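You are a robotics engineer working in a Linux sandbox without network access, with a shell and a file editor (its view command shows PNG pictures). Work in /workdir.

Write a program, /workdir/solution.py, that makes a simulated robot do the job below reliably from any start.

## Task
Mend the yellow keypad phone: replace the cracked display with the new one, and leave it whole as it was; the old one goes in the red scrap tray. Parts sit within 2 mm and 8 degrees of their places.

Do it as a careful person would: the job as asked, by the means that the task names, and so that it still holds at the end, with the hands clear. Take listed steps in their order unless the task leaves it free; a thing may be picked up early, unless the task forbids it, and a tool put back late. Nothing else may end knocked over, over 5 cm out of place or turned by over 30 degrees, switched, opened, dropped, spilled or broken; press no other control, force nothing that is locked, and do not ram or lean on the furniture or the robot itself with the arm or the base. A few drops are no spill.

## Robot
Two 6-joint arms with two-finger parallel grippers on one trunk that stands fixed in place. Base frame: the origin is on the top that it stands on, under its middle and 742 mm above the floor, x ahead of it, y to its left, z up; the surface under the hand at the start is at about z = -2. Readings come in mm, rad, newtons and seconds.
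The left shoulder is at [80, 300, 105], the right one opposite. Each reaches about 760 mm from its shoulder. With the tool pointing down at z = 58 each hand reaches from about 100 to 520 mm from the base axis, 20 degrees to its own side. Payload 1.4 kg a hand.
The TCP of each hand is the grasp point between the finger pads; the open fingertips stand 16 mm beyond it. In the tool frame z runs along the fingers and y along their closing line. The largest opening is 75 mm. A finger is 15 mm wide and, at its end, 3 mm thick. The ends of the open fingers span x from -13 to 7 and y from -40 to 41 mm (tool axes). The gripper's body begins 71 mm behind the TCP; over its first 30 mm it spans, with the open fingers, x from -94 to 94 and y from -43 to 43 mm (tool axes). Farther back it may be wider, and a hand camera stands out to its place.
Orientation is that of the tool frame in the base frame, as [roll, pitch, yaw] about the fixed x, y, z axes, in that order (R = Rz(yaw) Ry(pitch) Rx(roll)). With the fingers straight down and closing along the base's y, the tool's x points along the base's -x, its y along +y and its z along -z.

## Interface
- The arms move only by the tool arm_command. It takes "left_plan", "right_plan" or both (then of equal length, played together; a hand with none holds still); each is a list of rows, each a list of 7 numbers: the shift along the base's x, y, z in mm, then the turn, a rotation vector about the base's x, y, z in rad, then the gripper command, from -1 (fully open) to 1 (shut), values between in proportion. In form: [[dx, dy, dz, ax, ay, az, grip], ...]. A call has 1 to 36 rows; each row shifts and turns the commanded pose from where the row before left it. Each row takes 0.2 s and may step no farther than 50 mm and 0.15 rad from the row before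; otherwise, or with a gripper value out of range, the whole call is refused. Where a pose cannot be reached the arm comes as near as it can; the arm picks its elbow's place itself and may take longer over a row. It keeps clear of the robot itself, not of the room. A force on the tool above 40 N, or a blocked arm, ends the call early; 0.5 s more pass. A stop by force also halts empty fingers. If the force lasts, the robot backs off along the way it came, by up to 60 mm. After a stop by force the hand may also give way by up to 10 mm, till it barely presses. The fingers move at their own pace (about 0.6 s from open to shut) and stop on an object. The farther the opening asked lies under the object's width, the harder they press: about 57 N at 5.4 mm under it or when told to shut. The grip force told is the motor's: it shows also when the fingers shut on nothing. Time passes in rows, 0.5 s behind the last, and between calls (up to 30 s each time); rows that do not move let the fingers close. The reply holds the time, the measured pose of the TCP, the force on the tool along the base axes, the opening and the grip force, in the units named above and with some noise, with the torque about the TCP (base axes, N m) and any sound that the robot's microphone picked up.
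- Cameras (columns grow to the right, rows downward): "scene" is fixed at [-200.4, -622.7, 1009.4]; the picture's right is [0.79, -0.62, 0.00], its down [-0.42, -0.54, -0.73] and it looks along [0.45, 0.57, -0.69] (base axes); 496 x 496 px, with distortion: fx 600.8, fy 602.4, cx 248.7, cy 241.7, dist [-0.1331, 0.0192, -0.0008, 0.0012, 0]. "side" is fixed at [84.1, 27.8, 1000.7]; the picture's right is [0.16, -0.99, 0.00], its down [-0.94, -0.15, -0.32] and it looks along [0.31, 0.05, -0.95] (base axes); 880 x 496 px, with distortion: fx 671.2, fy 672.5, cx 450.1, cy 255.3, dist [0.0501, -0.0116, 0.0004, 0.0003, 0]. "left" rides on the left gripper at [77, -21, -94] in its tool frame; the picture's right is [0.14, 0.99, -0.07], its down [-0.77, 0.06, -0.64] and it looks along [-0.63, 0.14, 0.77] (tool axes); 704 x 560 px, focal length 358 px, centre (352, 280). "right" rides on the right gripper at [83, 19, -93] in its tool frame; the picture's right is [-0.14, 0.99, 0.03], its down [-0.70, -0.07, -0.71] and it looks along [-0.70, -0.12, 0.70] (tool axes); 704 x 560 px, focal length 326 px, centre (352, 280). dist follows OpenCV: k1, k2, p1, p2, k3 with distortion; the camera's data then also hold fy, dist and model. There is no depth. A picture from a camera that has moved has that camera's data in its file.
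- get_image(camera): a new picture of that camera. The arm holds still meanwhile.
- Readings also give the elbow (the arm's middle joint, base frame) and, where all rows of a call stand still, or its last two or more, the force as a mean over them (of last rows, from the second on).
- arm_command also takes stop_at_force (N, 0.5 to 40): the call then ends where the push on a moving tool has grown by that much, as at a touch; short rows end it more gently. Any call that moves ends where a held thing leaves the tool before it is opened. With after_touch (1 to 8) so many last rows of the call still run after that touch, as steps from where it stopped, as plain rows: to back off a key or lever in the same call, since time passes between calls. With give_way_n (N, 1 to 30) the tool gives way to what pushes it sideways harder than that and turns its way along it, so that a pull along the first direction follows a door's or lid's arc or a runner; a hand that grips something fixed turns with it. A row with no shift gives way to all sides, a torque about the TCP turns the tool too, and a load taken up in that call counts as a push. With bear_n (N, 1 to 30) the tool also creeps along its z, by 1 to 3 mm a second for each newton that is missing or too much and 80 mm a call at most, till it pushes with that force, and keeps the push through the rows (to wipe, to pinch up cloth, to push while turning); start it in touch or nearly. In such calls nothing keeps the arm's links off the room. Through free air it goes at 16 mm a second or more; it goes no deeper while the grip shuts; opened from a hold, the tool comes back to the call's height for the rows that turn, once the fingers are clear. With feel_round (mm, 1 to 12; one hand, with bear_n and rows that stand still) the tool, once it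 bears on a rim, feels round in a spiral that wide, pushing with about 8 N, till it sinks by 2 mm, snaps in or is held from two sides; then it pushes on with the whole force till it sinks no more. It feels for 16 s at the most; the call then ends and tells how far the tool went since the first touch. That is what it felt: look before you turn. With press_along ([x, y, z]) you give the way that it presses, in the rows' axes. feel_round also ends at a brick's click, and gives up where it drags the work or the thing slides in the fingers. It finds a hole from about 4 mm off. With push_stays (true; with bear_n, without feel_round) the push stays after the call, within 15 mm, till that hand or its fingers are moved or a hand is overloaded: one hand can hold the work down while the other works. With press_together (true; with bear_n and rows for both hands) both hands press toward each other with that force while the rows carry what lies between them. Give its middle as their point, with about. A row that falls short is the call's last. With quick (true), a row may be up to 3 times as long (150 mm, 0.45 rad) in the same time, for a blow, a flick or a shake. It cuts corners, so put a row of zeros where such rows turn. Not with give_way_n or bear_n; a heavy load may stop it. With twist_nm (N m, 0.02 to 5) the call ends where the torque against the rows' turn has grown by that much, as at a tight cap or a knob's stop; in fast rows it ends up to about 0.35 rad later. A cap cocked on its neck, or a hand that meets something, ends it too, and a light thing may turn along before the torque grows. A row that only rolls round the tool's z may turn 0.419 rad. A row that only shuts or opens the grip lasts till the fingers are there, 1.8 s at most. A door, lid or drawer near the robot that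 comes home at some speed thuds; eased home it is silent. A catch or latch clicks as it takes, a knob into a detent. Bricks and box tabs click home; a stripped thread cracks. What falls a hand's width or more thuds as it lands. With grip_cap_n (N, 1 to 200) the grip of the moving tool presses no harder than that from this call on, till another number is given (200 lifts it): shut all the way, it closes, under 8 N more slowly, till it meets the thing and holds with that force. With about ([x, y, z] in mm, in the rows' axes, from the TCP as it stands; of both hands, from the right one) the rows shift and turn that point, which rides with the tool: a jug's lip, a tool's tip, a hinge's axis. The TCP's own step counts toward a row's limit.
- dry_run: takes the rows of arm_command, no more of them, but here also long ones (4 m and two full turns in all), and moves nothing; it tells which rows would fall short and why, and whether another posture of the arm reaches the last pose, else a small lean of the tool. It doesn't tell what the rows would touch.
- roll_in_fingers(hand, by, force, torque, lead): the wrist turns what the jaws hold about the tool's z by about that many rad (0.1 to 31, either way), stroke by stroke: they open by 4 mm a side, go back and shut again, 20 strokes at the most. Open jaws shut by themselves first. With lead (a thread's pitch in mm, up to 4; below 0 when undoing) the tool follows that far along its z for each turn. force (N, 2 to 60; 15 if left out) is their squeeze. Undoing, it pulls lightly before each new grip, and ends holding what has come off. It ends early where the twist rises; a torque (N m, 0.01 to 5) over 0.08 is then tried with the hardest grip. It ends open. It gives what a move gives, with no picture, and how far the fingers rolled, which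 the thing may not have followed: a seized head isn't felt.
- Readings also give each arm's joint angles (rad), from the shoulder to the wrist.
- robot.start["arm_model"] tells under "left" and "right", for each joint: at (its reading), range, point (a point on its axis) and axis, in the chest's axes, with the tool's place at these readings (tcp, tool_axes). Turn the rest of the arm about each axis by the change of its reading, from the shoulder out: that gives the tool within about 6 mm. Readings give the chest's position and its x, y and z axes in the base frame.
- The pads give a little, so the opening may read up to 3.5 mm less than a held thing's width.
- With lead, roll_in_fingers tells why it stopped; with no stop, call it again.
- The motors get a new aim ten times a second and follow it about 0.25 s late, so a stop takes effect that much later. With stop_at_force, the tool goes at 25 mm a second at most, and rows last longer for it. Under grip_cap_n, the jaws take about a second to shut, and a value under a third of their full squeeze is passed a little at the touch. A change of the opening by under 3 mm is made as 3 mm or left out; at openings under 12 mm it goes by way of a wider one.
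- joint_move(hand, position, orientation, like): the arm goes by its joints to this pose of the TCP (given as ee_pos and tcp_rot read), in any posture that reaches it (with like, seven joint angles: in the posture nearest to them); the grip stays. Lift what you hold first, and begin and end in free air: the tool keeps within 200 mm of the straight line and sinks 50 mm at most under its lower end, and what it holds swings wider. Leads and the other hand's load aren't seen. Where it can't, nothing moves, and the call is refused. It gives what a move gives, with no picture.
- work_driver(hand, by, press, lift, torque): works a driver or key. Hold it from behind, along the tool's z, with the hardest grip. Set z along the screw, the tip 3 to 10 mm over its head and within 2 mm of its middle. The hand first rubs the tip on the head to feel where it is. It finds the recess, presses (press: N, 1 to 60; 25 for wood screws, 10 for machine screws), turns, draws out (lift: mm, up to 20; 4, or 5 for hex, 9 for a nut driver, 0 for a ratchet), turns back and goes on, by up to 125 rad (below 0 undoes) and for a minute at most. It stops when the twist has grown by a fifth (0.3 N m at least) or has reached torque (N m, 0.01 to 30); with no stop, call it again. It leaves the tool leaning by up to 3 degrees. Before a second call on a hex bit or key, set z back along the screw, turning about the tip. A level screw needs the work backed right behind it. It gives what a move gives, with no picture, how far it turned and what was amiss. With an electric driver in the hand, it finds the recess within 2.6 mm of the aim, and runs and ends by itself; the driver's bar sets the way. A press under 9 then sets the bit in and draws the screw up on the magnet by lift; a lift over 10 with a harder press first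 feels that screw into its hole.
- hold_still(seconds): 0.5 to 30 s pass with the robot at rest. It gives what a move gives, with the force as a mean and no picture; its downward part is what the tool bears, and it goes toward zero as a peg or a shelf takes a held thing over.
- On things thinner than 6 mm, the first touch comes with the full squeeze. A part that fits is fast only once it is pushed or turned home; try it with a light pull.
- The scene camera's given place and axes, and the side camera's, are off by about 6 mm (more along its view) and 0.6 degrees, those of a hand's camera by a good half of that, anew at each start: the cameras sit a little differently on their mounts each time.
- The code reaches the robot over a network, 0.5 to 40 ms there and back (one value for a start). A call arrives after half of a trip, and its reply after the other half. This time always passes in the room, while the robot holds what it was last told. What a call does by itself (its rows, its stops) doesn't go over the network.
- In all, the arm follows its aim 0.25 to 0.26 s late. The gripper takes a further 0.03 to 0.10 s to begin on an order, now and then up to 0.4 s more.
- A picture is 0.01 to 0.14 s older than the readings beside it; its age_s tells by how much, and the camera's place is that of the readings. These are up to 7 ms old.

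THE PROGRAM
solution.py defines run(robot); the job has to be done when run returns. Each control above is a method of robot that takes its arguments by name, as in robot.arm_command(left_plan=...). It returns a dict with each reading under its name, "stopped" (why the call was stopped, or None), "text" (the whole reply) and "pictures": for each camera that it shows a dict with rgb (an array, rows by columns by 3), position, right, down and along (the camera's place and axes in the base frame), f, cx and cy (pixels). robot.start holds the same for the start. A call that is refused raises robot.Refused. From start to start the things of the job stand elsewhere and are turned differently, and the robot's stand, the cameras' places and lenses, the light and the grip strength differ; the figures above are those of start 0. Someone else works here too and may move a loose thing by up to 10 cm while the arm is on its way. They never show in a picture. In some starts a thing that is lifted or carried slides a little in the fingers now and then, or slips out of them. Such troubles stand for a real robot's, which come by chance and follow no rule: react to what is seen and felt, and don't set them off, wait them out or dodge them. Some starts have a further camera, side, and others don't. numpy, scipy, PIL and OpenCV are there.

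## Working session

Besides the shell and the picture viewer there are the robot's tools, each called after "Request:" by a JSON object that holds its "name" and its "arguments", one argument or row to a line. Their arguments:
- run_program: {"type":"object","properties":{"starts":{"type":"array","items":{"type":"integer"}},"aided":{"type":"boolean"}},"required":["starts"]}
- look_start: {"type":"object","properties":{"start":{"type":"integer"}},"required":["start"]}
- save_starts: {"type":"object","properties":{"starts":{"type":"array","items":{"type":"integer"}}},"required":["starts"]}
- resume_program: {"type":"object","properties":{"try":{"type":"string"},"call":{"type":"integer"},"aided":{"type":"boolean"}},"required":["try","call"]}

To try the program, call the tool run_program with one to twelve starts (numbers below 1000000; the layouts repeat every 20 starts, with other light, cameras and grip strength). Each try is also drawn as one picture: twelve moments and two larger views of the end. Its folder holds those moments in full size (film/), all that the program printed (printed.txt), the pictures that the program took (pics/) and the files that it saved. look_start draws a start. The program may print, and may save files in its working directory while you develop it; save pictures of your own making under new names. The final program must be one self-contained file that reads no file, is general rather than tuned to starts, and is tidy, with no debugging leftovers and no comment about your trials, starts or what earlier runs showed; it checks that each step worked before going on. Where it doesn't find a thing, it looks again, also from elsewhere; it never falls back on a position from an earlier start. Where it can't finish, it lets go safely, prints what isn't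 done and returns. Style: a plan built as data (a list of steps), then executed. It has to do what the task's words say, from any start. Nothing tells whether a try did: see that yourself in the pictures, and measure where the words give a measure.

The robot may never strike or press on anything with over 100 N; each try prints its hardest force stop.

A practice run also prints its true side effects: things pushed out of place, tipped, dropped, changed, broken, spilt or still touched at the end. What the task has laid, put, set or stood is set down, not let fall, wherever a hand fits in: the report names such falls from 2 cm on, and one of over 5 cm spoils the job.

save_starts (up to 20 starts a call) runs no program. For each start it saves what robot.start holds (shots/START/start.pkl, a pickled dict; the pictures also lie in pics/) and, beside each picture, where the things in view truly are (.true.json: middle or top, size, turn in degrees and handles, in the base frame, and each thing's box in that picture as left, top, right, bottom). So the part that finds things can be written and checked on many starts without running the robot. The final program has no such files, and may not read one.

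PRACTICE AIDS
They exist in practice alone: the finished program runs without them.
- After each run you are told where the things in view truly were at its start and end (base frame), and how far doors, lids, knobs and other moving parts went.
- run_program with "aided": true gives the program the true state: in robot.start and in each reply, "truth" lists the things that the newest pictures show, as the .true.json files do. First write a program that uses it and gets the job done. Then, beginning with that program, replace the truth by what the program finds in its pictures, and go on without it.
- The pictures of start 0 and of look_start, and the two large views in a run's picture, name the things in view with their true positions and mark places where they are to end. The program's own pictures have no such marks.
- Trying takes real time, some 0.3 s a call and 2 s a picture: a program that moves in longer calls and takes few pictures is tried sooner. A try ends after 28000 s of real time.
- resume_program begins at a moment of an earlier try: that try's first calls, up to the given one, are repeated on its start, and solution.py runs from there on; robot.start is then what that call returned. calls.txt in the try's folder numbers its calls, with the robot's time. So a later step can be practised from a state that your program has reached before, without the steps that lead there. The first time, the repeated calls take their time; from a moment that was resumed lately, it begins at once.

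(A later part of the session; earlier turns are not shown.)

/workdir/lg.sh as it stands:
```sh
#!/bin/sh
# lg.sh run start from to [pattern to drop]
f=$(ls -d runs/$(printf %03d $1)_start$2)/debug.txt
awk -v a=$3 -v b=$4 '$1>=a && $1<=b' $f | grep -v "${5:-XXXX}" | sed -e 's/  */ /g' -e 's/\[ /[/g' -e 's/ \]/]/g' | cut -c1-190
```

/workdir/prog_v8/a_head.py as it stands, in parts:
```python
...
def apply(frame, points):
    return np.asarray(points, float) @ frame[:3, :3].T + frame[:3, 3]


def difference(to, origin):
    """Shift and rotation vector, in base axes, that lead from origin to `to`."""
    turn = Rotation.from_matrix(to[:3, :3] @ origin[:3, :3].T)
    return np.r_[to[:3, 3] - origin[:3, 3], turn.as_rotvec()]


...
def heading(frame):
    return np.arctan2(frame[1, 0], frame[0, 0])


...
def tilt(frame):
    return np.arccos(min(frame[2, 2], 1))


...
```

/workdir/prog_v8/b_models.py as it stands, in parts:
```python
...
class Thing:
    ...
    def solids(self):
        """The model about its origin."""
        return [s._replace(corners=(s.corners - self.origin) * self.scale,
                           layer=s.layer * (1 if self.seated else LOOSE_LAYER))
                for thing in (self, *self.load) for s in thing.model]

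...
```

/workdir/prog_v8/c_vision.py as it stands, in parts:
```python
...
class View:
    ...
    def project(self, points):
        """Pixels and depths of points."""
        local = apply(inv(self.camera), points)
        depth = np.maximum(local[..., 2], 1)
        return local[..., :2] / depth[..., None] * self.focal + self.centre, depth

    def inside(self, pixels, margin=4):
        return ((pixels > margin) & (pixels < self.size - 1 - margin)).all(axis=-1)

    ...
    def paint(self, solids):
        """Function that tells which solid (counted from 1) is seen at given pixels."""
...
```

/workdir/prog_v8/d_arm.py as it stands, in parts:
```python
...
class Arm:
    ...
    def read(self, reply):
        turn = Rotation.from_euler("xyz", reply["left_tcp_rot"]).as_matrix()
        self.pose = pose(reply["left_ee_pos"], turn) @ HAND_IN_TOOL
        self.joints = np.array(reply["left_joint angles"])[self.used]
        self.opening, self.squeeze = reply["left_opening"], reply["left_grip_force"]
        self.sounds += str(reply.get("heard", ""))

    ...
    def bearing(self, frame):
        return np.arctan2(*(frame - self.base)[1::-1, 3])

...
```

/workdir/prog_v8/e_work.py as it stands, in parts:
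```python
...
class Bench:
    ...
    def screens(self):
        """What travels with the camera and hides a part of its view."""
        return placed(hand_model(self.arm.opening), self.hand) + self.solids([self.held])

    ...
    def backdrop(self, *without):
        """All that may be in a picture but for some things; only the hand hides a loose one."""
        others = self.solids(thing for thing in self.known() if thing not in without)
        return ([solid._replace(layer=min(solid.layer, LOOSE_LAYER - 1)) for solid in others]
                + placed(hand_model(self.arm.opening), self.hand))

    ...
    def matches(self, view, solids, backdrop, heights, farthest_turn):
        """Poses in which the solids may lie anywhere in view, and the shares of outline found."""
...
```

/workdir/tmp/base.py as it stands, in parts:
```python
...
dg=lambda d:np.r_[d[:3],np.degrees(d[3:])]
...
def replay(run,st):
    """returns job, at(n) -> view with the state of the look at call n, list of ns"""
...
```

```bash
cd /workdir && sed -n '481,$p' prog/e_work.py
```

```text
        """Get a part into the fingers and clear of what it lay on."""
        if self.held is not part:
            self.grasp(part)
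            self.lift(part)
        if self.may_be_caught(part, within=30):
            self.require_parted(part)
        self.see(part)

    def may_be_caught(self, part, within=5):
        return part.pull and not part.load and self.is_near_seat(part, within)

    def grasp(self, part):
        self.arm.grip(self.span(part))
        if not part.seated:
            self.approach(part)
            part.fallen |= tilt(part.pose) > 0.17
            part.fallen &= not self.is_near_seat(part, 4)
        if part.fallen:
            self.make_room(part)
        part.misses += 1
        grip, exact = self.grip_for(part)
        if abs(self.arm.width - self.span(part)) > 3:
            self.arm.grip(self.span(part))
        clearance = part.extent[2] - grip[2, 3] + (7 if exact else 9)
        self.go(raised(self.where(part) @ grip, clearance + 5))
        tolerance = CLOSE * (self.span(part) - 2 * part.extent[1]) / 6
        if not self.align(lambda: self.where(part) @ raised(grip, clearance), part, tolerance):
            raise Mishap(f"the hand does not come to rest over the {part.name}")
        self.close_on(part, grip, exact)
        if not self.feels(part):
            part.pose, part.seated = self.where(part), False
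            raise Mishap(f"the fingers missed the {part.name}")
        self.see(part)
        self.hold, self.held = inv(self.hand) @ self.where(part), part
        part.fallen = False

    def close_on(self, part, grip, exact):
        """Bring the fingers down beside a part and close them."""
        if exact:
            tolerance = np.r_[1.5, 1.5, 0.55 * part.leeway, CLOSE[3:]]
            if not self.align(lambda: self.where(part) @ grip, part, tolerance):
                raise Mishap(f"the fingers do not come to rest beside the {part.name}")
        elif part.fallen:
            self.feel_down(part.pose @ grip, 3.5)
            self.see(part)
            height = offset(self.hand, part.pose)[2]
            if height > part.extent[2]:
                raise Mishap(f"something keeps the fingers from the {part.name}")
            if part.is_thin:
                return self.scoop(part) if height > -3 else self.pinch(part, GENTLE_SQUEEZE)
        else:
            self.arm.ease(self.reading(self.where(part) @ grip), swing=(1.1, 0.9), strokes=4)
        self.pinch(part, part.squeeze)

    def unsnap(self, part):
        """Pull a little harder each time, so that only the weakest catch opens.

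        The fingers creep under load; once they have crept off, the pull grows faster.
        """
        start, self.arm.sounds = self.arm.pose, ""
        for share in np.geomspace(0.13, 1, 28 if part.misses < 2 else 14):
            self.arm.tug(start, share * part.pull, share * part.prying)
            if "pop" in self.arm.sounds or self.arm.pose[2, 3] > start[2, 3] + 5:
                self.latched &= self.arm.sounds.count("pop") < 2
                return
        raise Mishap(f"the {part.name} does not come off")

    def lift(self, part):
        start = self.arm.pose
        if self.may_be_caught(part):
            self.unsnap(part)
        part.seated, self.arm.goal = False, self.arm.pose
        height = max(start[2, 3] + part.entry + 5, self.arm.pose[2, 3] - 10)
        self.arm.ease(self.arm.leaned(at_height(start, height)), pace=3)
        if not self.feels(part):
            raise Mishap(f"the {part.name} slipped")
        part.misses, part.tried = 0, ()

    def require_parted(self, part):
        """Check that the rest of the phone has stayed in the jig under the lifted part."""
        if part.name == "cover":    # it hides the rest
            beside = [self.seat(part) @ pose((0, y, part.entry + 6)) @ inv(self.hold)
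                      for y in (52, -58)]
            self.travel(max(beside, key=self.is_roomy))
        rest, spread = self.phone()[1:], (1, 1, 2, 0.01, 0.02, 0.01)
        for _ in range(4):
            view = self.look()
            self.sight_jig(view, [self.jig])
            self.track(view, part)
            stayed = fit(self.sights(view, rest), self.seat(part), spread)[1]
            if stayed > 0.6:
                return
            self.attach(part, rest)
            if fit(self.sights(view, [part]), self.where(part), spread)[1] > max(0.7, stayed + 0.5):
                self.latched = False
                raise Mishap("the phone has come out of the jig")
            self.attach(part, [])
            self.rise(3)

    def attach(self, part, load):
        """Note which parts hang on this one; those that no longer do are in their seats."""
        for piece in (*part.load, *load):
            piece.pose, piece.seated = None, piece not in load
        part.load = tuple(load)

    def release(self):
        part = self.held
        part.pose, self.held = self.where(part), None
        self.arm.grip(self.span(part))
        self.rise(part.extent[2] - offset(self.hand, part.pose)[2] + 7)

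    def set_down(self, spot):
        """Lower the held part onto a spot, let go, and see that it lies there."""
        part, goal = self.held, spot @ inv(self.hold)
        above = self.reading(raised(goal, 14))
        goal = goal @ inv(above) @ self.arm.leaned(above)
        self.go(raised(goal, 18))
        self.arm.settle(self.reading(raised(goal, 12)))
        self.lower(goal)
        self.release()
        self.see(part)

    def strain(self, spot):
        """How far a spot lies outside the range in which the arm works best."""
        radius = distance(spot, self.arm.base)
        return max(radius - 340, 220 - radius, 0)

    def effort(self, part, spot):
        """How little a spot suits a part: far off, awkward for the arm, or over several ribs."""
        ribs = sum(np.all(np.abs((inv(spot) @ rib.pose)[:2, 3]) < part.extent[:2] + 20)
                   for rib in self.ribs)
        return distance(spot, self.jig.pose) + 2 * self.strain(spot) + 90 * ribs ** 2

    def usable(self, hand):
        """Whether the hand can work at a place without the elbow swinging out to the wall."""
        above = self.reading(raised(hand, 25))
        return (self.is_roomy(hand) and self.arm.reaches(above)
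                and self.arm.elbow(above)[1] < self.arm.base[1, 3] + 55)

    def board_rib(self):
        """The rib kept for the board, which is hard to take off the table again."""
        ribs = [rib for rib in self.ribs if self.usable(rib.pose)]
        if not ribs:
            raise Mishap("no rib of the parts mat was found in reach")
        return min(ribs, key=lambda rib: self.effort(self.parts["board"], rib.pose))

    def free_place(self, part):
        """A rib (or None for the bare table) and the spot on it where the held part can lie.

        The mat and the way to it are kept free as long as there is room elsewhere.
        """
        kept = self.board_rib()
        if part.name == "board":
            return kept, kept.pose
        taken = [(inv(other.pose), other.extent[:2]) for other in self.known()
                 if other is not part and not other.seated]
        taken.append((inv(kept.pose), self.parts["board"].extent[:2]))
        mat = [(inv(rib.pose), MAT_ROUND_RIB) for rib in self.ribs]
        places = [(0, rib, rib.pose @ pose((x, 0, 0)))
                  for rib in self.ribs for x in part.rib_places]
        places += [(80 if y < -10 else 0, None, self.jig.pose @ pose((x, y, 0)))
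                   for x in range(-210, 31, 10) for y in range(-130, 181, 10)]
        free = []
        for detour, rib, spot in places:
            room = part.extent[:2] + ((6, 12) if rib else TABLE_MARGIN)
            if (all(np.any(np.abs((into @ spot)[:2, 3]) > room + extent)
                    for into, extent in (taken if rib else taken + mat))
                    and (rib or self.table.is_bare(spot, *room))):
                free.append((detour + self.effort(part, spot), rib, spot))
        for _, rib, spot in sorted(free, key=lambda place: place[0]):
            if self.usable(spot @ inv(self.hold)):
                return rib, spot
        raise Mishap(f"there is no room for the {part.name}")

    def put_aside(self, part):
        """Lay the held part on a free place, after a look that the place is still there."""
        for _ in range(5):
            rib, spot = self.free_place(part)
            beside = self.askew(spot @ inv(self.hold)) @ pose((-15, 55 if rib else 0, 0))
            self.go(at_height(beside, self.clear_height()))
            view = self.look()
            self.track(view, part)
            if rib:
                for _, seen in self.spot_ribs(view, rib.pose, 25)[:1]:
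                    seen = seen @ pose((offset(rib.pose, seen)[0], 0, 0))   # its ends may be hidden
                    spot, rib.pose = seen @ inv(rib.pose) @ spot, seen
                return self.set_down(spot)
            self.table.update(view, self.backdrop())
            if self.table.is_bare(spot, *part.extent[:2] + TABLE_MARGIN):
                return self.set_down(spot)
        raise Mishap(f"no place stays free for the {part.name}")

    def look_round(self, wanted=()):
        """Map the bare table and the mat's ribs, and keep the best sighting of wanted things."""
        ribs, best = [], {thing: (0.0, thing.pose) for thing in wanted}
        for x, y in OUTLOOKS:
            self.go(self.outlook(self.jig.pose @ pose((x, y, 0))))
            view = self.look()
            self.table.update(view, self.backdrop())
            ribs += self.spot_ribs(view, self.in_sight(view, 11), 130)
            for thing in wanted:
                if best[thing][0] < 0.9 and (score := self.spot(view, thing)) > best[thing][0]:
                    best[thing] = score, thing.pose
                thing.pose = best[thing][1]
        self.ribs = []
        for _, frame in sorted(ribs, key=lambda rib: -rib[0]):
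            along, across, turn = np.abs([offset(other, frame)[[0, 1, 5]] for _, other in ribs]).T
            in_row = (across < 9) & (abs(along - 80) < 20) | (along < 20) & (abs(across - 64) < 9)
            if np.any(in_row & (turn < 0.07)) and all(
                    distance(frame, self.where(thing)) > 50 for thing in self.ribs + self.known()):
                self.ribs.append(Thing("rib", RIB_ON_MAT, pose=frame))

    def hover(self, part, lean=pose()):
        """Hold a part just above its seat; one that sits askew is laid down and taken anew."""
        def goal():
            return raised(self.seat(part) @ lean @ inv(self.hold), part.entry)

        for _ in range(4):
            self.take(part)
            if part.load or self.holds_well(part):
                self.go(raised(goal(), 6))
                self.see(part)
                if not self.align(goal, part, EXACT):
                    raise Mishap(f"the {part.name} does not come to rest over its seat")
                if part.load or self.holds_well(part, slack=1.3):
                    self.arm.sounds = ""
                    return
            self.put_aside(part)
        raise Mishap(f"the {part.name} does not sit well in the fingers")

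    def coax(self, part, sideways, height, aside=pose()):
        """Slide the held part, which rests on the phone, until it is seen down in its seat."""
        for _ in range(6):
            self.see(part)
            miss = difference(self.seat(part) @ aside, self.where(part))
            if norm(miss[:2]) < sideways and -miss[2] < height:
                return
            miss[2:5] = np.clip(miss[2] + height / 2, -1.2, 0), 0, 0
            self.arm.ease(shifted(self.arm.goal, miss), (1.1, 0.8), 4)
        self.see(part)

    def put_in(self, part, sideways, height, aside=pose()):
        self.hover(part, aside)
        self.lower(self.seat(part) @ aside @ inv(self.hold))
        self.coax(part, sideways, height, aside)

    def require_fit(self, part, sideways, height, angle):
        """Check that the part, as last seen, is no farther than this from its seat."""
        error = offset(self.where(part), self.seat(part))
        if norm(error[:2]) > sideways or error[2] > height or norm(error[3:]) > angle:
            raise Mishap(f"the {part.name} is not in its seat")

    def require_seated(self, part, sideways, angle):
        """Look at a part that was let go in its seat; if it stands proud, it appears shifted."""
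        part.pose = at_height(part.pose, self.seat(part)[2, 3])
        self.see(part)
        self.require_fit(part, sideways, 1, angle)
        part.seated = True

    def touch(self, top, width=16):
        """Rest the fingertips on the top of something."""
        self.arm.grip(width)
        self.go(raised(top, 18))
        self.align(lambda: raised(top, 12), None, CLOSE)
        self.lower(top)

    def secure_phone(self):
        """If the phone has come out of the jig's catch, put it back and press it home."""
        for part in self.parts.values():
            if part.load:
                self.put_in(part, 0.6, 5.0)
                self.release()
                self.require_seated(part, 3.5, 0.08)
                self.attach(part, [])
        if not self.latched and not self.held:
            self.touch(self.phone_top())
            self.arm.sounds = ""
            if self.press():
                self.arm.sounds = ""
                self.press()
            self.rise(16)
            self.latched = True

    def recover(self):
        """Take stock after a mishap and get clear of whatever the hand touches."""
        self.arm.goal = self.arm.pose
        self.arm.ease(self.arm.pose)
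        part = self.held
        if part:
            part.seated &= "pop" not in self.arm.sounds
            if part.seated or not self.feels(part):
                part.pose, part.fallen, self.held = self.where(part), not part.seated, None
        if not self.held and self.arm.opening > 20:
            self.arm.grip(max(self.arm.width, self.arm.opening + 8))
        self.rise(np.clip(self.clear_height() - self.hand[2, 3], 0, 16))


# ---------------------------------------------------------------- the job

class Job(Handler):
    """The steps of PLAN.  Each one checks its result and can be begun again after a mishap."""

    def calibrate(self, _):
        """Find the camera's place on the hand from the fingers' outlines at several openings."""
        self.travel(self.arm.base @ pose((200, -95, 45)))
        sights = []
        for width in (15, 35, 55, FULL_OPENING):
            self.arm.grip(width)
            fingers = placed(hand_model(self.arm.opening), pose(), moves=True)
            sights.append((View(self.picture(), self.mounting), fingers))
        moved, share = fit(sights, self.mounting, (3, 3, 5, 0.002, 0.002, 0.002), 40)
        if share < 0.45:
            raise Mishap("the fingers were not recognised")
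        self.mounting = self.mounting @ inv(moved) @ self.mounting

    def find_phone(self):
        solids = placed(self.solids(self.phone()), inv(self.jig.pose))
        for x, y in ((200, -95), (260, -160), (150, -160), (200, 20), (290, -60), (200, -250)):
            self.travel(self.arm.base @ pose((x, y, 45)))
            matches = self.matches(self.look(), solids, self.screens(), (0,), np.pi)
            found, share = max(matches, key=lambda match: match[1], default=(None, 0.0))
            if share > 0.7:
                self.jig.pose = levelled(found)
                self.learn_hand(self.jig.pose @ inv(found) @ self.hand)
                return
        raise Mishap("the phone was not found")

    def measure(self, _):
        """Find the phone; get its heading from the arm's moves and its size from a touch."""
        self.find_phone()
        seen, read = [], []
        for x, y in ((-40, 0), (-10, 35), (25, 0), (-10, -35)):
            self.travel(self.jig.pose @ pose((x, y, 72)))
            self.see()
            seen.append(offset(self.hand, self.jig.pose)[:2] @ (1, 1j))
            read.append(self.arm.pose[:2, 3] @ (1, 1j))
        stretch = np.polyfit(seen, read, 1)[0]
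        if not 0.8 < abs(stretch) * self.jig.scale < 1.25:
            raise Mishap("what was taken for the phone has the wrong size")
        self.rescale(abs(stretch))
        hand, axes = inv(self.jig.pose) @ self.hand, pose(turn=(0, 0, np.angle(stretch)))
        self.jig.pose = pose((self.arm.pose - axes @ hand)[:3, 3]) @ axes
        self.learn_hand(self.jig.pose @ hand)

        top = self.phone_top()
        self.touch(top)
        self.see()
        camera_height = (self.hand @ self.mounting - top)[2, 3]
        tips = apply(self.hand, slab(-5.6, 5.6, 9, 0, 0))[:, 2].min() - top[2, 3]
        self.rescale(1 - tips / camera_height)
        self.rise(16)
        self.arm.grip(FULL_OPENING)
        self.table = TableMap(self.jig.pose[:3, 3])

    def survey(self, _):
        wanted = [self.tray, self.parts["new display"]]
        self.look_round(wanted)
        for thing in wanted:
            if thing.pose is None:
                self.search(thing)
        self.board_rib()

    def park(self, part):
        self.secure_phone()
        self.take(part)
        self.put_aside(part)

    def in_tray(self, part):
        """Whether a loose part lies with all its corners within the tray's rim."""
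        if part.seated or part is self.held:
            return False
        corners = apply(inv(self.tray.pose) @ part.pose, part.solids[0].corners)
        return np.abs(corners[:, :2]).max() < 49 and corners[:, 2].max() < 14

    def scrap(self, part):
        if not (part.seated or part is self.held):
            self.approach(part)
        if not self.in_tray(part):
            self.take(part)
            self.approach(self.tray)
            self.set_down(self.tray.pose)
        self.approach(self.tray)
        self.see(part)
        if not self.in_tray(part):
            raise Mishap(f"the {part.name} is not in the tray")

    def lay_in(self, part):
        """Put a display into its shallow pocket: one corner first, which finds the pocket's own."""
        corner = part.extent * (-1, 1, 0)

        def tipped(x, y, z, share):
            turn = share * np.radians([-2.5, -3, 0])
            return pose(corner + (x, y, z), turn) @ pose(-corner)

        self.hover(part, tipped(2.5, -2.5, 0, 1))
        sink = -0.6 - 1.2 * self.arm.give()[1]
        for frame, swing in ((tipped(2.5, -2.5, sink, 1), 1.0), (tipped(-6, 8, sink, 1), 1.0),
                             (tipped(-6, 8, sink, 0), 1.0), (tipped(0, 0, sink, 0), 0.7)):
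            self.arm.ease(self.reading(self.seat(part) @ frame @ inv(self.hold)),
                          swing=(1.0, swing), strokes=4, pace=1.6)
        self.coax(part, 0.55, 1.5)
        self.release()
        self.require_seated(part, 1.0, 0.04)

    def mount(self, part):
        """Lower the board onto its pins, or the battery into its cradle."""
        self.put_in(part, 0.55, 1.0)
        self.require_fit(part, 1.0, 1.0, 0.1)
        self.release()
        self.require_seated(part, 1.0, 0.04)

    def snap_on(self, part):
        """Press a part into its catch; those at the ends keep a little away from the cradle."""
        self.put_in(part, 0.9, 2.7, aside=pose((0.012 * part.origin[0], 0, 0)))
        self.require_fit(part, 1.6, 2.7, 0.1)
        snapped = self.press()
        self.release()
        if not snapped:
            self.touch(raised(self.seat(part), part.extent[2]), width=26)
            snapped = self.press()
            self.rise(12)
            self.arm.grip(self.span(part))
        if not snapped or "pop" in self.arm.sounds.split("snap")[-1]:
            raise Mishap(f"the {part.name} does not stay snapped in")
        self.require_seated(part, 1.5, 0.8 / part.extent[0])

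    def withdraw(self):
        """Put down what is still held and take the hand away from the work."""
        if self.held:
            try:
                self.put_aside(self.held)
            except Mishap:
                self.recover()
        if self.held:
            self.lower(raised(self.hand, -12))
            self.release()
        self.go(self.outlook(self.hand @ pose((-40, 0, 0))))


def attempt(job, title, action):
    """Do one step, beginning again after each mishap; tells whether it got done."""
    for count in range(ATTEMPTS):
        try:
            if count:
                job.recover()
            action()
            return True
        except (Mishap, job.robot.Refused) as mishap:
            print(f"{title}: {mishap}")
    return False


def run(robot):
    job = Job(robot)
    steps = list(PLAN)
    while steps:
        verb, name = steps[0]
        if not attempt(job, f"{verb} {name}", lambda: getattr(job, verb)(job.parts.get(name))):
            break
        steps.pop(0)
    attempt(job, "withdraw", job.withdraw)
    if steps:
        print("Not done:", ", ".join(" ".join(step) for step in steps))
    else:
        print("The phone is mended and the cracked display lies in the tray.")
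```

```bash
cd /workdir && cat tmp/base.py && cat prog/z_debug.py && ./lg.sh 083 123 20 75 | cut -c1-200 | head -70; cat pv.py
```

```text
from dev import *
import time
exec(''.join(open(f).read() for f in sorted(glob.glob('/workdir/prog/[a-e]_*.py'))))
np.set_printoptions(precision=2,suppress=True,linewidth=200)
dg=lambda d:np.r_[d[:3],np.degrees(d[3:])]
class R_:
    def get_image(s,camera): return dict(pictures=dict(left=s.pic))
MM=pickle.load(open('/workdir/tmp/mounts2.pkl','rb'))[1]; JJ=pickle.load(open('/workdir/tmp/jig3.pkl','rb'))
def job23(st):
    S=shots(23,st); T={o['tag']:o for o in S}; rb=R_(); rb.start=S[0]['start']; rb.pic=S[0]['pic']; j=Job(rb)
    def at(tag): rb.pic=T[tag]['pic']; j.arm.read(T[tag]['r']); return j.look()
    j.mounting=inv(MM[st]@HAND_IN_TOOL)
    j.jig.pose=JJ[st][1]
    for x in [j.jig,*j.parts.values()]: x.scale=JJ[st][2]
    j.sight_jig(at('near'))
    return j,at,start_of(st)[1]
def replay(run,st):
    """returns job, at(n) -> view with the state of the look at call n, list of ns"""
    L=load(run,st); rb=R_(); rb.start=L[0][2]; looks={}; r=L[0][2]
    for i,(n,k,x) in enumerate(L):
        if 'left_ee_pos' in x: r=x
        if n=='note' and k['tag']=='look': looks[k['n']]=(k,L[i-1][2]['pictures']['left'],r)
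    rb.pic=[x[2]['pictures']['left'] for x in L[1:] if x[0]=='get_image'][0]; j=Job(rb); j.log=L
    def at(n):
        k,p,r=looks[n]; p=dict(p); p['rgb']=rgb(p); rb.pic=p; j.arm.read(r); j.bias=k['bias'].copy(); j.mounting=k['mounting']; j.hold=k['hold']
        for t in [j.jig,j.tray,*j.parts.values()]: t.pose,t.seated,t.fallen,t.scale=k['things'].get(t.name) or (k['things']['phone'] if t.name=='jig' else (None,True,False,j.jig.scale))
        j.held=j.parts.get(k['held']); j.ribs=[Thing("rib",RIB_ON_MAT,pose=q) for q in k['ribs']]
        v=j.look(); v.rgb=p['rgb']; return v
    return j,at,sorted(looks)
def overlay(v,scene,s=2,pad=20,gamma=.7,box=None):
    line=outline(v,scene); off,q=edges_nearby(line,4); good=((abs(off)<1)&(q>.3)).any(1); uv=line.pixels
    x0,y0,x1,y1=box or (max(0,int(uv[:,0].min())-pad),max(0,int(uv[:,1].min())-pad),min(v.size[0],int(uv[:,0].max())+pad),min(v.size[1],int(uv[:,1].max())+pad))
    c=cv2.resize(v.rgb[y0:y1,x0:x1,::-1],None,fx=s,fy=s,interpolation=cv2.INTER_CUBIC); c=(255*(c/255.)**gamma).astype(np.uint8)
    for p,g in zip(uv,good): cv2.circle(c,tuple(np.round(((p-(x0,y0)+.5)*s-.5)*16).astype(int)),18,(0,255,0) if g else (0,0,255),-1,cv2.LINE_AA,4)
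    return c
def plan(v,F,k,z,xr,yr,s=7,gamma=.6):
    """rectified view of plane z (nominal jig coords) of frame F (jig-like origin); x up, y left"""
    xs=np.arange(xr[1],xr[0],-1/s); ys=np.arange(yr[1],yr[0],-1/s); Y,X=np.meshgrid(ys,xs)
    u=v.project(apply(F,np.dstack([X,Y,0*X+z])*k))[0].astype(np.float32)
    im=cv2.remap(v.rgb[:,:,::-1].copy(),u,None,cv2.INTER_CUBIC); im=(255*(im/255.)**gamma).astype(np.uint8)
    for x in range(int(np.ceil(xr[0]/10))*10,int(xr[1]),10):
        cv2.putText(im,str(x),(0,int((xr[1]-x)*s)+4),0,.4,(0,0,255))
        for y in range(int(np.ceil(yr[0]/10))*10,int(yr[1]),10): cv2.drawMarker(im,(int((yr[1]-y)*s),int((xr[1]-x)*s)),(0,0,255),cv2.MARKER_CROSS,5)
    return im


# ================================================================ development only
import pickle as _pickle, traceback as _tb, time as _time
np.set_printoptions(precision=2, suppress=True, linewidth=200)
class _Logged:
    def __init__(s, robot):
        s._r = robot; s.start = robot.start; s.Refused = robot.Refused; s.log = [('start', {}, s._slim(robot.start))]; s.n = 0; s.t = 0; s.truth = {}
    def _slim(s, r):
        return {k: (v if k != 'pictures' else {c: {a: b for a, b in q.items() if a != 'rgb'} for c, q in v.items()}) for k, v in r.items()}
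    def __getattr__(s, n):
        f = getattr(s._r, n)
        def g(**k):
            r = f(**k); s.log.append((n, k, s._slim(r))); s.n += 1; s.t = r.get('time', s.t)
            if r.get('heard') or r.get('stopped'): _say('   HEARD', r.get('heard'), r.get('stopped'), r.get('left_contact_force'))
            return r
        return g
    def note(s, **k): s.log.append(('note', k, {}))
_L = []; _S = {}
def _say(*a): _L.append('%3d %4.0f ' % (_S['robot'].n, _S['robot'].t) + ' '.join(str(x) for x in a))
def _deg(d): return np.r_[d[:3], np.degrees(d[3:])]
def _wrap(owner, name, after=None, before=None):
    f = owner[name] if isinstance(owner, dict) else getattr(owner, name)
    def g(*a, **k):
        if before:
            with suppress(TypeError): before(*a, **k)
        r = f(*a, **k)
        if after:
            with suppress(TypeError): after(r, *a, **k)
        return r
    if isinstance(owner, dict): owner[name] = g
    else: setattr(owner, name, g)
def _state(j):
    return dict(bias=j.bias.copy(), mounting=j.mounting, read=j.arm.pose, opening=j.arm.opening, held=j.held and j.held.name, hold=j.hold,
                things={t.name: (t.pose, t.seated, t.fallen, t.scale) for t in [j.jig, j.tray, *j.parts.values()]}, ribs=[r.pose for r in j.ribs])
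def _nm(a): return [getattr(x, 'name', '') for x in a if hasattr(x, 'name')]
_wrap(globals(), 'fit', after=lambda r, *a, **k: _S.setdefault('q', []).append(round(r[1], 2)))
_wrap(Bench, 'look', after=lambda r, j: (j.robot.note(tag='look', n=j.robot.n, **_state(j)), _S.pop('q', 0)))
def _saw(r, j, part=None):
    x = ''
    if part is not None and part is j.held: x = 'hold %s' % _deg(offset(inv(j.hold), np.eye(4)))
    elif part is not None: x = 'hand-part %s' % _deg(offset(j.hand, j.where(part)))
    else: x = 'hand %s bias %s' % (_deg(offset(j.hand, j.jig.pose)), _deg(j.bias))
    if part is not None and not part.seated and distance(j.where(part), j.seat(part)) < 15: x += ' seat %s' % _deg(offset(j.where(part), j.seat(part)))
    _say('    see', _S.pop('q', ''), x)
_wrap(Bench, 'see', after=_saw)
_wrap(Bench, 'rescale', after=lambda r, j, f: _say('  scale', round(j.jig.scale, 4)))
_wrap(Bench, 'spot', after=lambda r, j, v, t: _say('  spot', t.name, round(r, 2), sorted(_S.pop('q', [0]))[-1], _deg(offset(t.pose, j.jig.pose)) if r else ''))
_wrap(Bench, 'spot_ribs', after=lambda r, *a: _say('  ribs', [(round(s, 2), *np.round(f[:2, 3]).tolist(), round(np.degrees(heading(f)))) for s, f in r]))
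_wrap(Bench, 'track', after=lambda r, j, v, t: r or _say('  LOST', t.name, _S.get('q')))
_wrap(Arm, 'settle', after=lambda r, a, g, *x: _say('      settle', _deg(difference(a.pose, g)), 'sag', a.sag * 1000))
_wrap(Arm, 'travel', after=lambda r, a, g, **k: _say('      travel', np.round(g[:3, 3]), round(np.degrees(tilt(g))), _deg(difference(a.pose, g))))
_wrap(Arm, 'grip', after=lambda r, a, w, *x: _say('      grip', round(w, 1), a.opening))
_wrap(Handler, 'grip_for', after=lambda r, j, p: p.fallen and _say('  grip_for', r[0][:3, 3], r[1]))
_wrap(Handler, 'best_shift', after=lambda r, j, p: _say('  drag from', np.round(_deg(offset(p.pose, j.jig.pose))), j.best_place(p)[1], 'by', np.round(r[0] @ j.jig.pose[:3, :2]), 'PD'[int(r[1])], r[2]))
_wrap(Handler, "touch", before=lambda j, t, *a, **k: _say("  touch", np.round(offset(t, j.jig.pose)[:3])))
_wrap(Handler, 'lower', after=lambda r, j, g: _say('    lowered', _deg(offset(j.hand, g))))
_wrap(Handler, 'free_place', after=lambda r, j, p: _say('  place', 'rib' if r[0] else 'table', np.round(offset(r[1], j.jig.pose)[:2])))
_wrap(Handler, 'require_fit', before=lambda j, p, *a: _say('  misfit', p.name, 'held' if j.held else 'free', _deg(offset(j.where(p), j.seat(p)))))
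_wrap(Handler, 'unsnap', before=lambda j, p: _S.update(n0=j.robot.n), after=lambda r, j, p: _say('  unsnap', p.name, j.robot.n - _S['n0'], j.robot.log[-2][2].get('left_contact_force'), j.robot.log[-2][2].get('left_wrist_torque'), j.arm.sounds))
_wrap(Handler, 'require_parted', after=lambda r, j, p: _say('  parted', _S.pop('q', '')))
_wrap(Job, 'survey', after=lambda r, j, _: j.robot.note(tag='map', bare=j.table.bare.copy()))
for _n in 'grasp lift release set_down hover press recover search approach scoop'.split(): _wrap(Handler, _n, before=lambda j, *a, _n=_n, **k: _say(' ', _n, *_nm(a)))
for _n in {v for v, _ in PLAN}: _wrap(Job, _n, before=lambda j, *a, _n=_n: _say('==', _n, *_nm(a)))
_wrap(Mishap, '__init__', before=lambda e, m: 'out of reach' in m or _say('!! MISHAP', m, _S.get('q', '')))
_run = run
def run(robot):
    _S['robot'] = robot = _Logged(robot)
    try: _run(robot)
    except Exception: _say(_tb.format_exc()); print(_tb.format_exc()[-600:])
    finally:
        _pickle.dump(robot.log, open('log.pkl', 'wb')); open('debug.txt', 'w').write('\n'.join(_L) + '\n')
# pv.py scale cols run:start:n ... [crop=x0,y0,x1,y1] [g=gamma]
import sys; from dev import *
a=sys.argv[1:]; opt=dict(x.split('=') for x in a if '=' in x); a=[x for x in a if '=' not in x]; ims=[]; C={}
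crop=tuple(map(int,opt['crop'].split(','))) if 'crop' in opt else (0,0,704,560)
for x in a[2:]:
    run,st,n=map(int,x.split(':')); L=C.setdefault((run,st),None) or load(run,st); C[run,st]=L; i=0; f=None
    for nm,k,r in L[1:]:
        if nm=='note': continue
        i+=1
        if 'left' in r.get('pictures',{}) and (i<=n or f is None): f=r['pictures']['left']['file']
    im=cv2.imread(f)[::-1,::-1][crop[1]:crop[3],crop[0]:crop[2]]; im=(255*(im/255.)**float(opt.get('g',.75))).astype(np.uint8)
    im=cv2.resize(im,None,fx=float(a[0]),fy=float(a[0]),interpolation=cv2.INTER_AREA if float(a[0])<1 else cv2.INTER_CUBIC); cv2.putText(im,x,(4,14),0,.45,(0,0,255),1); ims.append(im)
mont(ims,'tmp/m.png',int(a[1]),flip=False)./lg.sh: line 3: printf: 083: invalid octal number
ls: cannot access 'runs/000_start123': No such file or directory
awk: fatal: cannot open file `/debug.txt' for reading: No such file or directory
```

```bash
cd /workdir && ./lg.sh 83 123 20 75 | cut -c1-200 | head -70; echo; ./lg.sh 83 134 20 60 | grep -v ribs | cut -c1-200 | head -50
```

```text
 20 22 see [0.95] hand [-9.48 -36.13 68.77 0.25 0.26 -0.62] bias [7.72 9.88 1.8 -0.32 1.22 -0.07]
 20 22 scale 1.0181
 20 22 touch [-0. 0. 41.]
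 21 23 grip 16 16.4
 22 25 travel [381. 83. 60.] 1 [-1.09 1.69 -2.44 0.01 0.4 0.18]
 24 33 settle [0.05 1.08 -0.75 -0.02 -0.11 0.07] sag [1.16 -0.25 -9.14 4.52 -0.59 1.1]
 25 33 see [0.98] hand [-0.48 1.76 52.16 -0.08 -0.1 0.27] bias [-0.37 0.71 0.39 -0.4 1.19 -2.22]
 26 36 settle [0.49 0.11 1.04 -0.03 -0.1 0.16] sag [1.69 0.24 -7.3 3.21 -0.87 -0.01]
 27 36 see [0.98] hand [0.28 0.24 53.58 0.09 -0.12 0.14] bias [-0.55 0.82 0.4 -0.29 1.22 -2.24]
 29 45 lowered [0.17 0.4 0.45 0.31 -0.11 -0.15]
 30 45 see [0.98] hand [0.5 1. 41.16 0.23 -0.08 -0.19] bias [-0.16 1.39 0.59 -0.38 1.21 -2.28]
 30 45 scale 1.0127
 32 50 grip 75.0 74.9
 32 50 == survey
 33 53 travel [403. 210. 97.] 1 [-0.11 0.17 -0.25 0.03 -0.16 0.1]
 34 53 ribs []
 34 53 spot scrap tray 0.76 0 [99.19 115.69 4. 0. 0. -9.]
 34 53 spot new display 0.0 0.16 
 35 59 travel [321. 198. 97.] 1 [0.36 0.11 1.95 -0.01 -0.33 -0.3]
 36 59 ribs []
 36 59 spot scrap tray 0.67 0 [103.52 119.49 4. 0. 0. -9.]
 36 59 spot new display 0.0 0.24 
 37 64 travel [235. 136. 97.] 1 [-0. -2.4 2.35 -0.22 -0.14 -0.37]
 38 64 ribs []
 38 64 spot scrap tray 0.0 0 
 38 64 spot new display 0.0 0.15 
 39 71 travel [219. -34. 97.] 1 [-2.18 -1.72 -1.83 0.27 0.49 -0.42]
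 40 71 ribs [(0.64, 240.0, -92.0, -14), (0.62, 255.0, -32.0, -14), (0.57, 327.0, -51.0, -14)]
 40 71 spot scrap tray 0.0 0 
 40 71 spot new display 0.0 0 
 41 76 travel [272. -4. 97.] 1 [0.58 -0.29 -1.43 0.16 0.51 0.21]
 42 76 ribs [(0.68, 326.0, -53.0, -14), (0.61, 254.0, -34.0, -14), (0.56, 237.0, -93.0, -14), (0.53, 309.0, -112.0, -14)]
 42 76 spot scrap tray 0.0 0 
 42 76 spot new display 0.0 1.0 
 43 80 travel [314. 30. 97.] 1 [-0.85 -0.99 -0.94 0.11 0.44 0.32]
 44 80 ribs [(0.67, 250.0, -32.0, -14), (0.55, 327.0, -52.0, -14)]
 44 80 spot scrap tray 0.0 0 
 44 80 spot new display 0.0 0.26 
 45 85 travel [281. 2. 97.] 1 [0.04 -0.14 -0.04 -0.11 0.26 -0.31]
 46 85 ribs [(0.65, 328.0, -52.0, -14), (0.6, 256.0, -33.0, -14), (0.59, 239.0, -92.0, -14), (0.54, 312.0, -111.0, -14)]
 46 85 spot scrap tray 0.0 0 
 46 85 spot new display 0.0 0.96 
 46 85 search new display
 47 92 travel [403. 210. 97.] 1 [1.56 0.01 0.45 0.21 -0.06 0.33]
 48 92 spot new display 0.0 0.19 
 49 97 travel [321. 198. 97.] 1 [0.42 -0.14 0.05 0.14 0.18 -0.41]
 50 97 spot new display 0.0 0.24 
 51 102 travel [235. 136. 97.] 1 [-0.2 -2.1 1.95 -0.22 -0.14 -0.37]
 52 102 spot new display 0.0 0.11 
 53 107 travel [219. -34. 97.] 1 [-1.45 -0.85 -2.23 0.14 0.38 -0.25]
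 54 107 spot new display 0.0 0 
 55 111 travel [272. -4. 97.] 1 [0.09 0.41 -1.03 0.16 0.46 0.21]
 56 111 spot new display 0.0 1.0 
 57 114 travel [314. 30. 97.] 1 [0.25 -0.59 -1.04 0.11 0.44 0.38]
 58 114 spot new display 0.0 0.25 
 59 118 travel [281. 2. 97.] 1 [-1.86 -1.73 0.66 -0.05 0.26 -0.19]
 60 118 spot new display 0.0 1.0 
 60 118 !! MISHAP the new display was not found 
 60 118 recover
 62 122 grip 82.9 74.9
 63 124 == survey
 64 128 travel [403. 210. 97.] 1 [1.96 0.82 -0.05 0.21 -0.06 0.11]
 65 128 ribs []
 65 128 spot scrap tray 0.75 0 [101.09 116.81 4. 0. 0. -9.]
 65 128 spot new display 0.0 0.25 
 66 134 travel [321. 198. 97.] 1 [-0.22 -0.68 0.35 0.01 -0.04 -0.19]
 67 134 ribs []
 67 134 spot scrap tray 0.66 0 [105.45 118.84 4. 0. 0. -9.]
 67 134 spot new display 0.0 0.22 
 68 139 travel [235. 136. 97.] 1 [-0.97 -0.26 1.26 -0.09 0.08 -0.31]

 20 26 see [0.97] hand [27.41 -1.26 68.98 0.63 0.25 -0.09] bias [2.41 -2.25 -5.81 0.2 -1.22 0.12]
 21 28 travel [362. 42. 63.] 1 [-0.48 0.75 -1.72 0.32 0.45 -0.04]
 22 28 see [0.96] hand [-13.25 -37.15 70. 0.52 0.54 -0.17] bias [-0.58 -4.76 -6.09 0.38 -1.03 -0.01]
 22 28 scale 0.9361
 22 28 touch [-0. 0. 37.]
 23 29 grip 16 16.2
 24 31 travel [373. 76. 57.] 1 [0.3 1.21 -1.14 0.19 0.39 0.06]
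 26 39 settle [0.38 0.47 -0.75 0.04 0.12 0.07] sag [-0.34 -2.62 -0.71 -1.59 1.81 0.95]
 27 39 see [0.98] hand [0.05 1.09 49.26 -0.14 0.12 0.21] bias [-0.22 0.62 0.75 0.22 -1.12 0.84]
 30 51 lowered [1.47 1.05 -1.51 0.32 -0.23 0.1]
 31 51 see [0.98] hand [1.22 1.02 36.36 0.44 -0.12 -0.02] bias [-0.47 0.61 1.37 0.27 -0.97 0.71]
 31 51 scale 0.9454
 33 56 grip 75.0 75.1
 33 56 == survey
 34 59 travel [397. 204. 94.] 1 [-0.49 0.3 -1.38 0.26 0.47 0.09]
 35 59 spot scrap tray 0.79 0 [104.15 125.45 4. 0. 0. -9.]
 35 59 spot new display 0.0 0.14 
 36 65 travel [315. 192. 94.] 1 [-1.4 -0.71 -0.3 -0.12 -0.19 -0.19]
 37 65 spot scrap tray 0.72 0 [110.8 132.7 4. 0. 0. -9.]
 37 65 spot new display 0.0 0.17 
 38 71 travel [229. 130. 94.] 1 [-2.03 -0.42 0.5 -0.5 -0.18 -0.13]
 39 71 spot scrap tray 0.0 0 
 39 71 spot new display 0.0 0.09 
 40 77 travel [212. -39. 94.] 1 [-1.48 -1.87 -1.38 -0.14 0.49 -0.2]
 41 77 spot scrap tray 0.0 0 
 41 77 spot new display 0.0 0 
 42 82 travel [266. -9. 94.] 1 [-1.53 -0.85 -1.18 -0.01 0.49 0.32]
 43 82 spot scrap tray 0.0 0 
 43 82 spot new display 0.0 0.96 
 44 86 travel [309. 25. 94.] 1 [-1.48 -1.22 -0.78 -0.01 0.41 0.38]
 45 86 spot scrap tray 0.0 0 
 45 86 spot new display 0.0 0 
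 46 91 travel [276. -2. 94.] 1 [-1.73 -2.42 -0.58 -0.17 0.37 -0.02]
 47 91 spot scrap tray 0.0 0 
 47 91 spot new display 0.0 0.99 
 47 91 search new display
 48 99 travel [397. 204. 94.] 1 [1.06 0.4 -3.58 0.24 0.29 0.2]
 49 99 spot new display 0.0 0.14 
 50 104 travel [315. 192. 94.] 1 [-1. -1.08 -2.5 -0.01 -0.2 -0.02]
 51 104 spot new display 0.0 0.14 
 52 108 travel [229. 130. 94.] 1 [-0.8 -0.76 -1.39 -0.29 0.08 -0.31]
 53 108 spot new display 0.0 0.08 
 54 114 travel [212. -39. 94.] 1 [-1.51 -1.24 -1.98 -0.02 0.59 -0.14]
 55 114 spot new display 0.0 0 
 56 117 travel [266. -9. 94.] 1 [-2.54 -0.71 -2.38 0.11 0.53 -0.03]
 57 117 spot new display 0.0 1.0 
 58 121 travel [309. 25. 94.] 1 [-0.82 -1.47 -1.59 -0.2 0.21 0.21]
 59 121 spot new display 0.0 0 
 60 124 travel [276. -2. 94.] 1 [-2.45 -2.38 -2.88 -0.05 0.42 -0.2]
```

```bash
cd /workdir && cat > tmp/t.py <<'E'
exec(open('tmp/base.py').read())
for st,ns_ in ((123,(42,46)),(134,(43,47))):
    j,at,ns=replay(83,st)
    for n in ns_:
        v=at(n); p=j.parts['new display']
        hidden=v.paint(j.screens())
        for f,s in j.matches(v,p.solids,j.backdrop(p),(6,),2):
            px=v.project(apply(f,p.solids[0].corners))[0]
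            print(st,n,round(s,2),dg(difference(f,np.eye(4))),'tilt',round(tilt(f),2),np.mean(v.inside(px)&(hidden(px)==0)),np.cos(heading(f)-j.arm.bearing(f)))
E
timeout 300 python - < tmp/t.py; python pv.py 0.8 2 83:123:42 83:123:46 83:134:43 83:134:47
```

```text
123 42 1.0 [428.58 -81.9    8.75   0.68  -0.76 -15.34] tilt 0.02 0.5 0.8602046410667664
123 42 0.53 [429.54 -80.29   4.25  -3.08 -36.78 160.91] tilt 0.45 0.5 -0.8590356616660402
123 46 0.96 [429.44 -80.02  11.07   0.     0.   -15.  ] tilt 0.0 0.5 0.8590337060239394
123 46 0.58 [435.98 -81.56   4.69   0.     0.   165.67] tilt 0.0 0.5 -0.856471052562204
134 43 0.94 [424.97 -84.91  11.98   0.     0.    -4.83] tilt 0.0 0.5 0.7468770581035005
134 43 0.55 [428.52 -86.17   5.91   9.71  -1.5  174.55] tilt 0.11 0.5 -0.752666890019579
134 47 0.99 [430.82 -84.84   8.95   1.6   -1.78  -3.68] tilt 0.04 0.5 0.7390970664470922
134 47 0.6 [432.22 -85.78   4.42   8.46  -3.34 174.91] tilt 0.1 0.5 -0.7518441476937191
134 47 0.21 [ 363.85  116.34   -1.47   15.62  -23.22 -100.58] tilt 0.43 0.5416666666666666 0.3151348757810674
134 47 0.24 [363.95 116.38  -2.59 -19.76  -9.64  76.19] tilt 0.36 0.5 -0.2991988149086434
```

View /workdir/tmp/m.png

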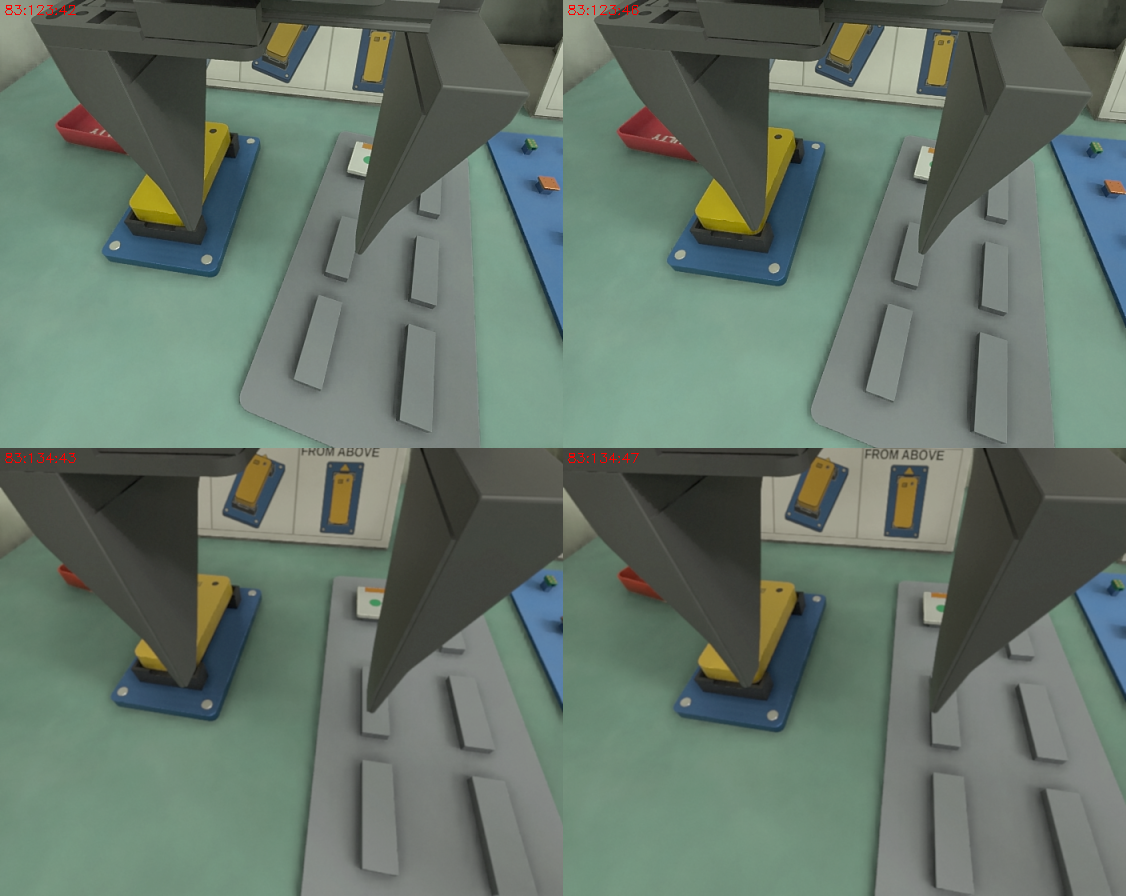

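```bash
cd /workdir && ./lg.sh 83 131 130 200 | cut -c1-220 | head -90
```

```text
148 273 HEARD pop None [-0.3, 1.0, -1.9]
148 273 unsnap antenna 20 [-1.0, 1.8, -5.1] [0.24, -0.02, 0.1] pop
150 279 parted [0.89, 0.93, 0.96]
151 279 see [0.91, 0.93] hold [-0.43 0.15 2.11 -0.13 -0.44 0.13] seat [-0.82 0.83 10.99 0.18 0.18 -0.45]
151 279 place table [-180. -10.]
152 280 travel [317. 126. 40.] 2 [-2.51 1.29 -1.7 0.31 0.39 -0.11]
153 284 travel [167. 127. 40.] 2 [-1.45 1.1 0.69 0.22 0.42 -0.27]
154 284 set_down
155 286 travel [181. 126. 41.] 2 [0.3 0.84 -0.33 0.24 -0.2 -0.04]
156 287 travel [181. 126. 13.] 2 [0.56 0.26 0.79 0.31 -0.09 0.13]
157 292 settle [-0.14 0.84 1.29 0.25 -0.09 0.01] sag [3.53 -1.31 -5.63 2.11 -2.42 1.]
159 300 lowered [0.24 0.68 0.28 -0.03 -0.19 0.06]
159 300 release
160 301 grip 53.7 53.9
162 304 see [0.99] hand-part [-0.74 -0.27 13.14 -0.27 -1.25 -0.03]
162 304 == park speaker
162 304 grasp speaker
163 305 grip 53.4 53.9
164 307 travel [182. 127. 47.] 3 [-0.07 -0.35 -0.24 -0.19 -0.1 -0.18]
165 311 travel [402. 118. 47.] 1 [0.85 0.08 -1.61 0.1 -0.13 0.14]
166 313 travel [402. 118. 43.] 1 [-1.56 1.15 -3. 0.35 0.26 0.2]
167 317 settle [-0.68 1.06 -1.81 -0.01 -0.01 -0.27] sag [4.18 1.09 -13.81 8.12 -2.41 4.44]
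168 317 see [0.78] hand-part [-0.89 1.48 10.67 -0.03 0.17 -0.23]
176 347 settle [-0. 1.25 0.23 0.03 -0.05 -0.11] sag [3.63 -0.73 -11.26 7.48 -3.9 3.21]
177 347 see [0.77] hand-part [-0.09 1.98 2.98 -0.06 -0.02 -0.08]
183 369 settle [-0.22 -0.3 0.44 0. -0.06 0.04] sag [3.13 -0.81 -11.86 8.67 -3.46 3.04]
184 369 see [0.77] hand-part [0.56 -0.51 2.66 0.1 -0.21 0.04]
185 370 grip 34.6 40.9
186 370 see [0.78] hand-part [0.6 0.15 2.6 0.21 -0.22 0.03]
186 370 lift speaker
194 382 HEARD pop None [-5.3, 1.5, -2.0]
194 382 unsnap speaker 8 [0.5, -0.2, -0.2] [0.06, 0.02, -0.01] pop
196 385 !! MISHAP the jig was not recognised [0.54, 0.54]
196 385 recover
198 389 == park speaker
199 389 !! MISHAP the jig was not recognised [0.51, 0.51]
199 389 recover
```

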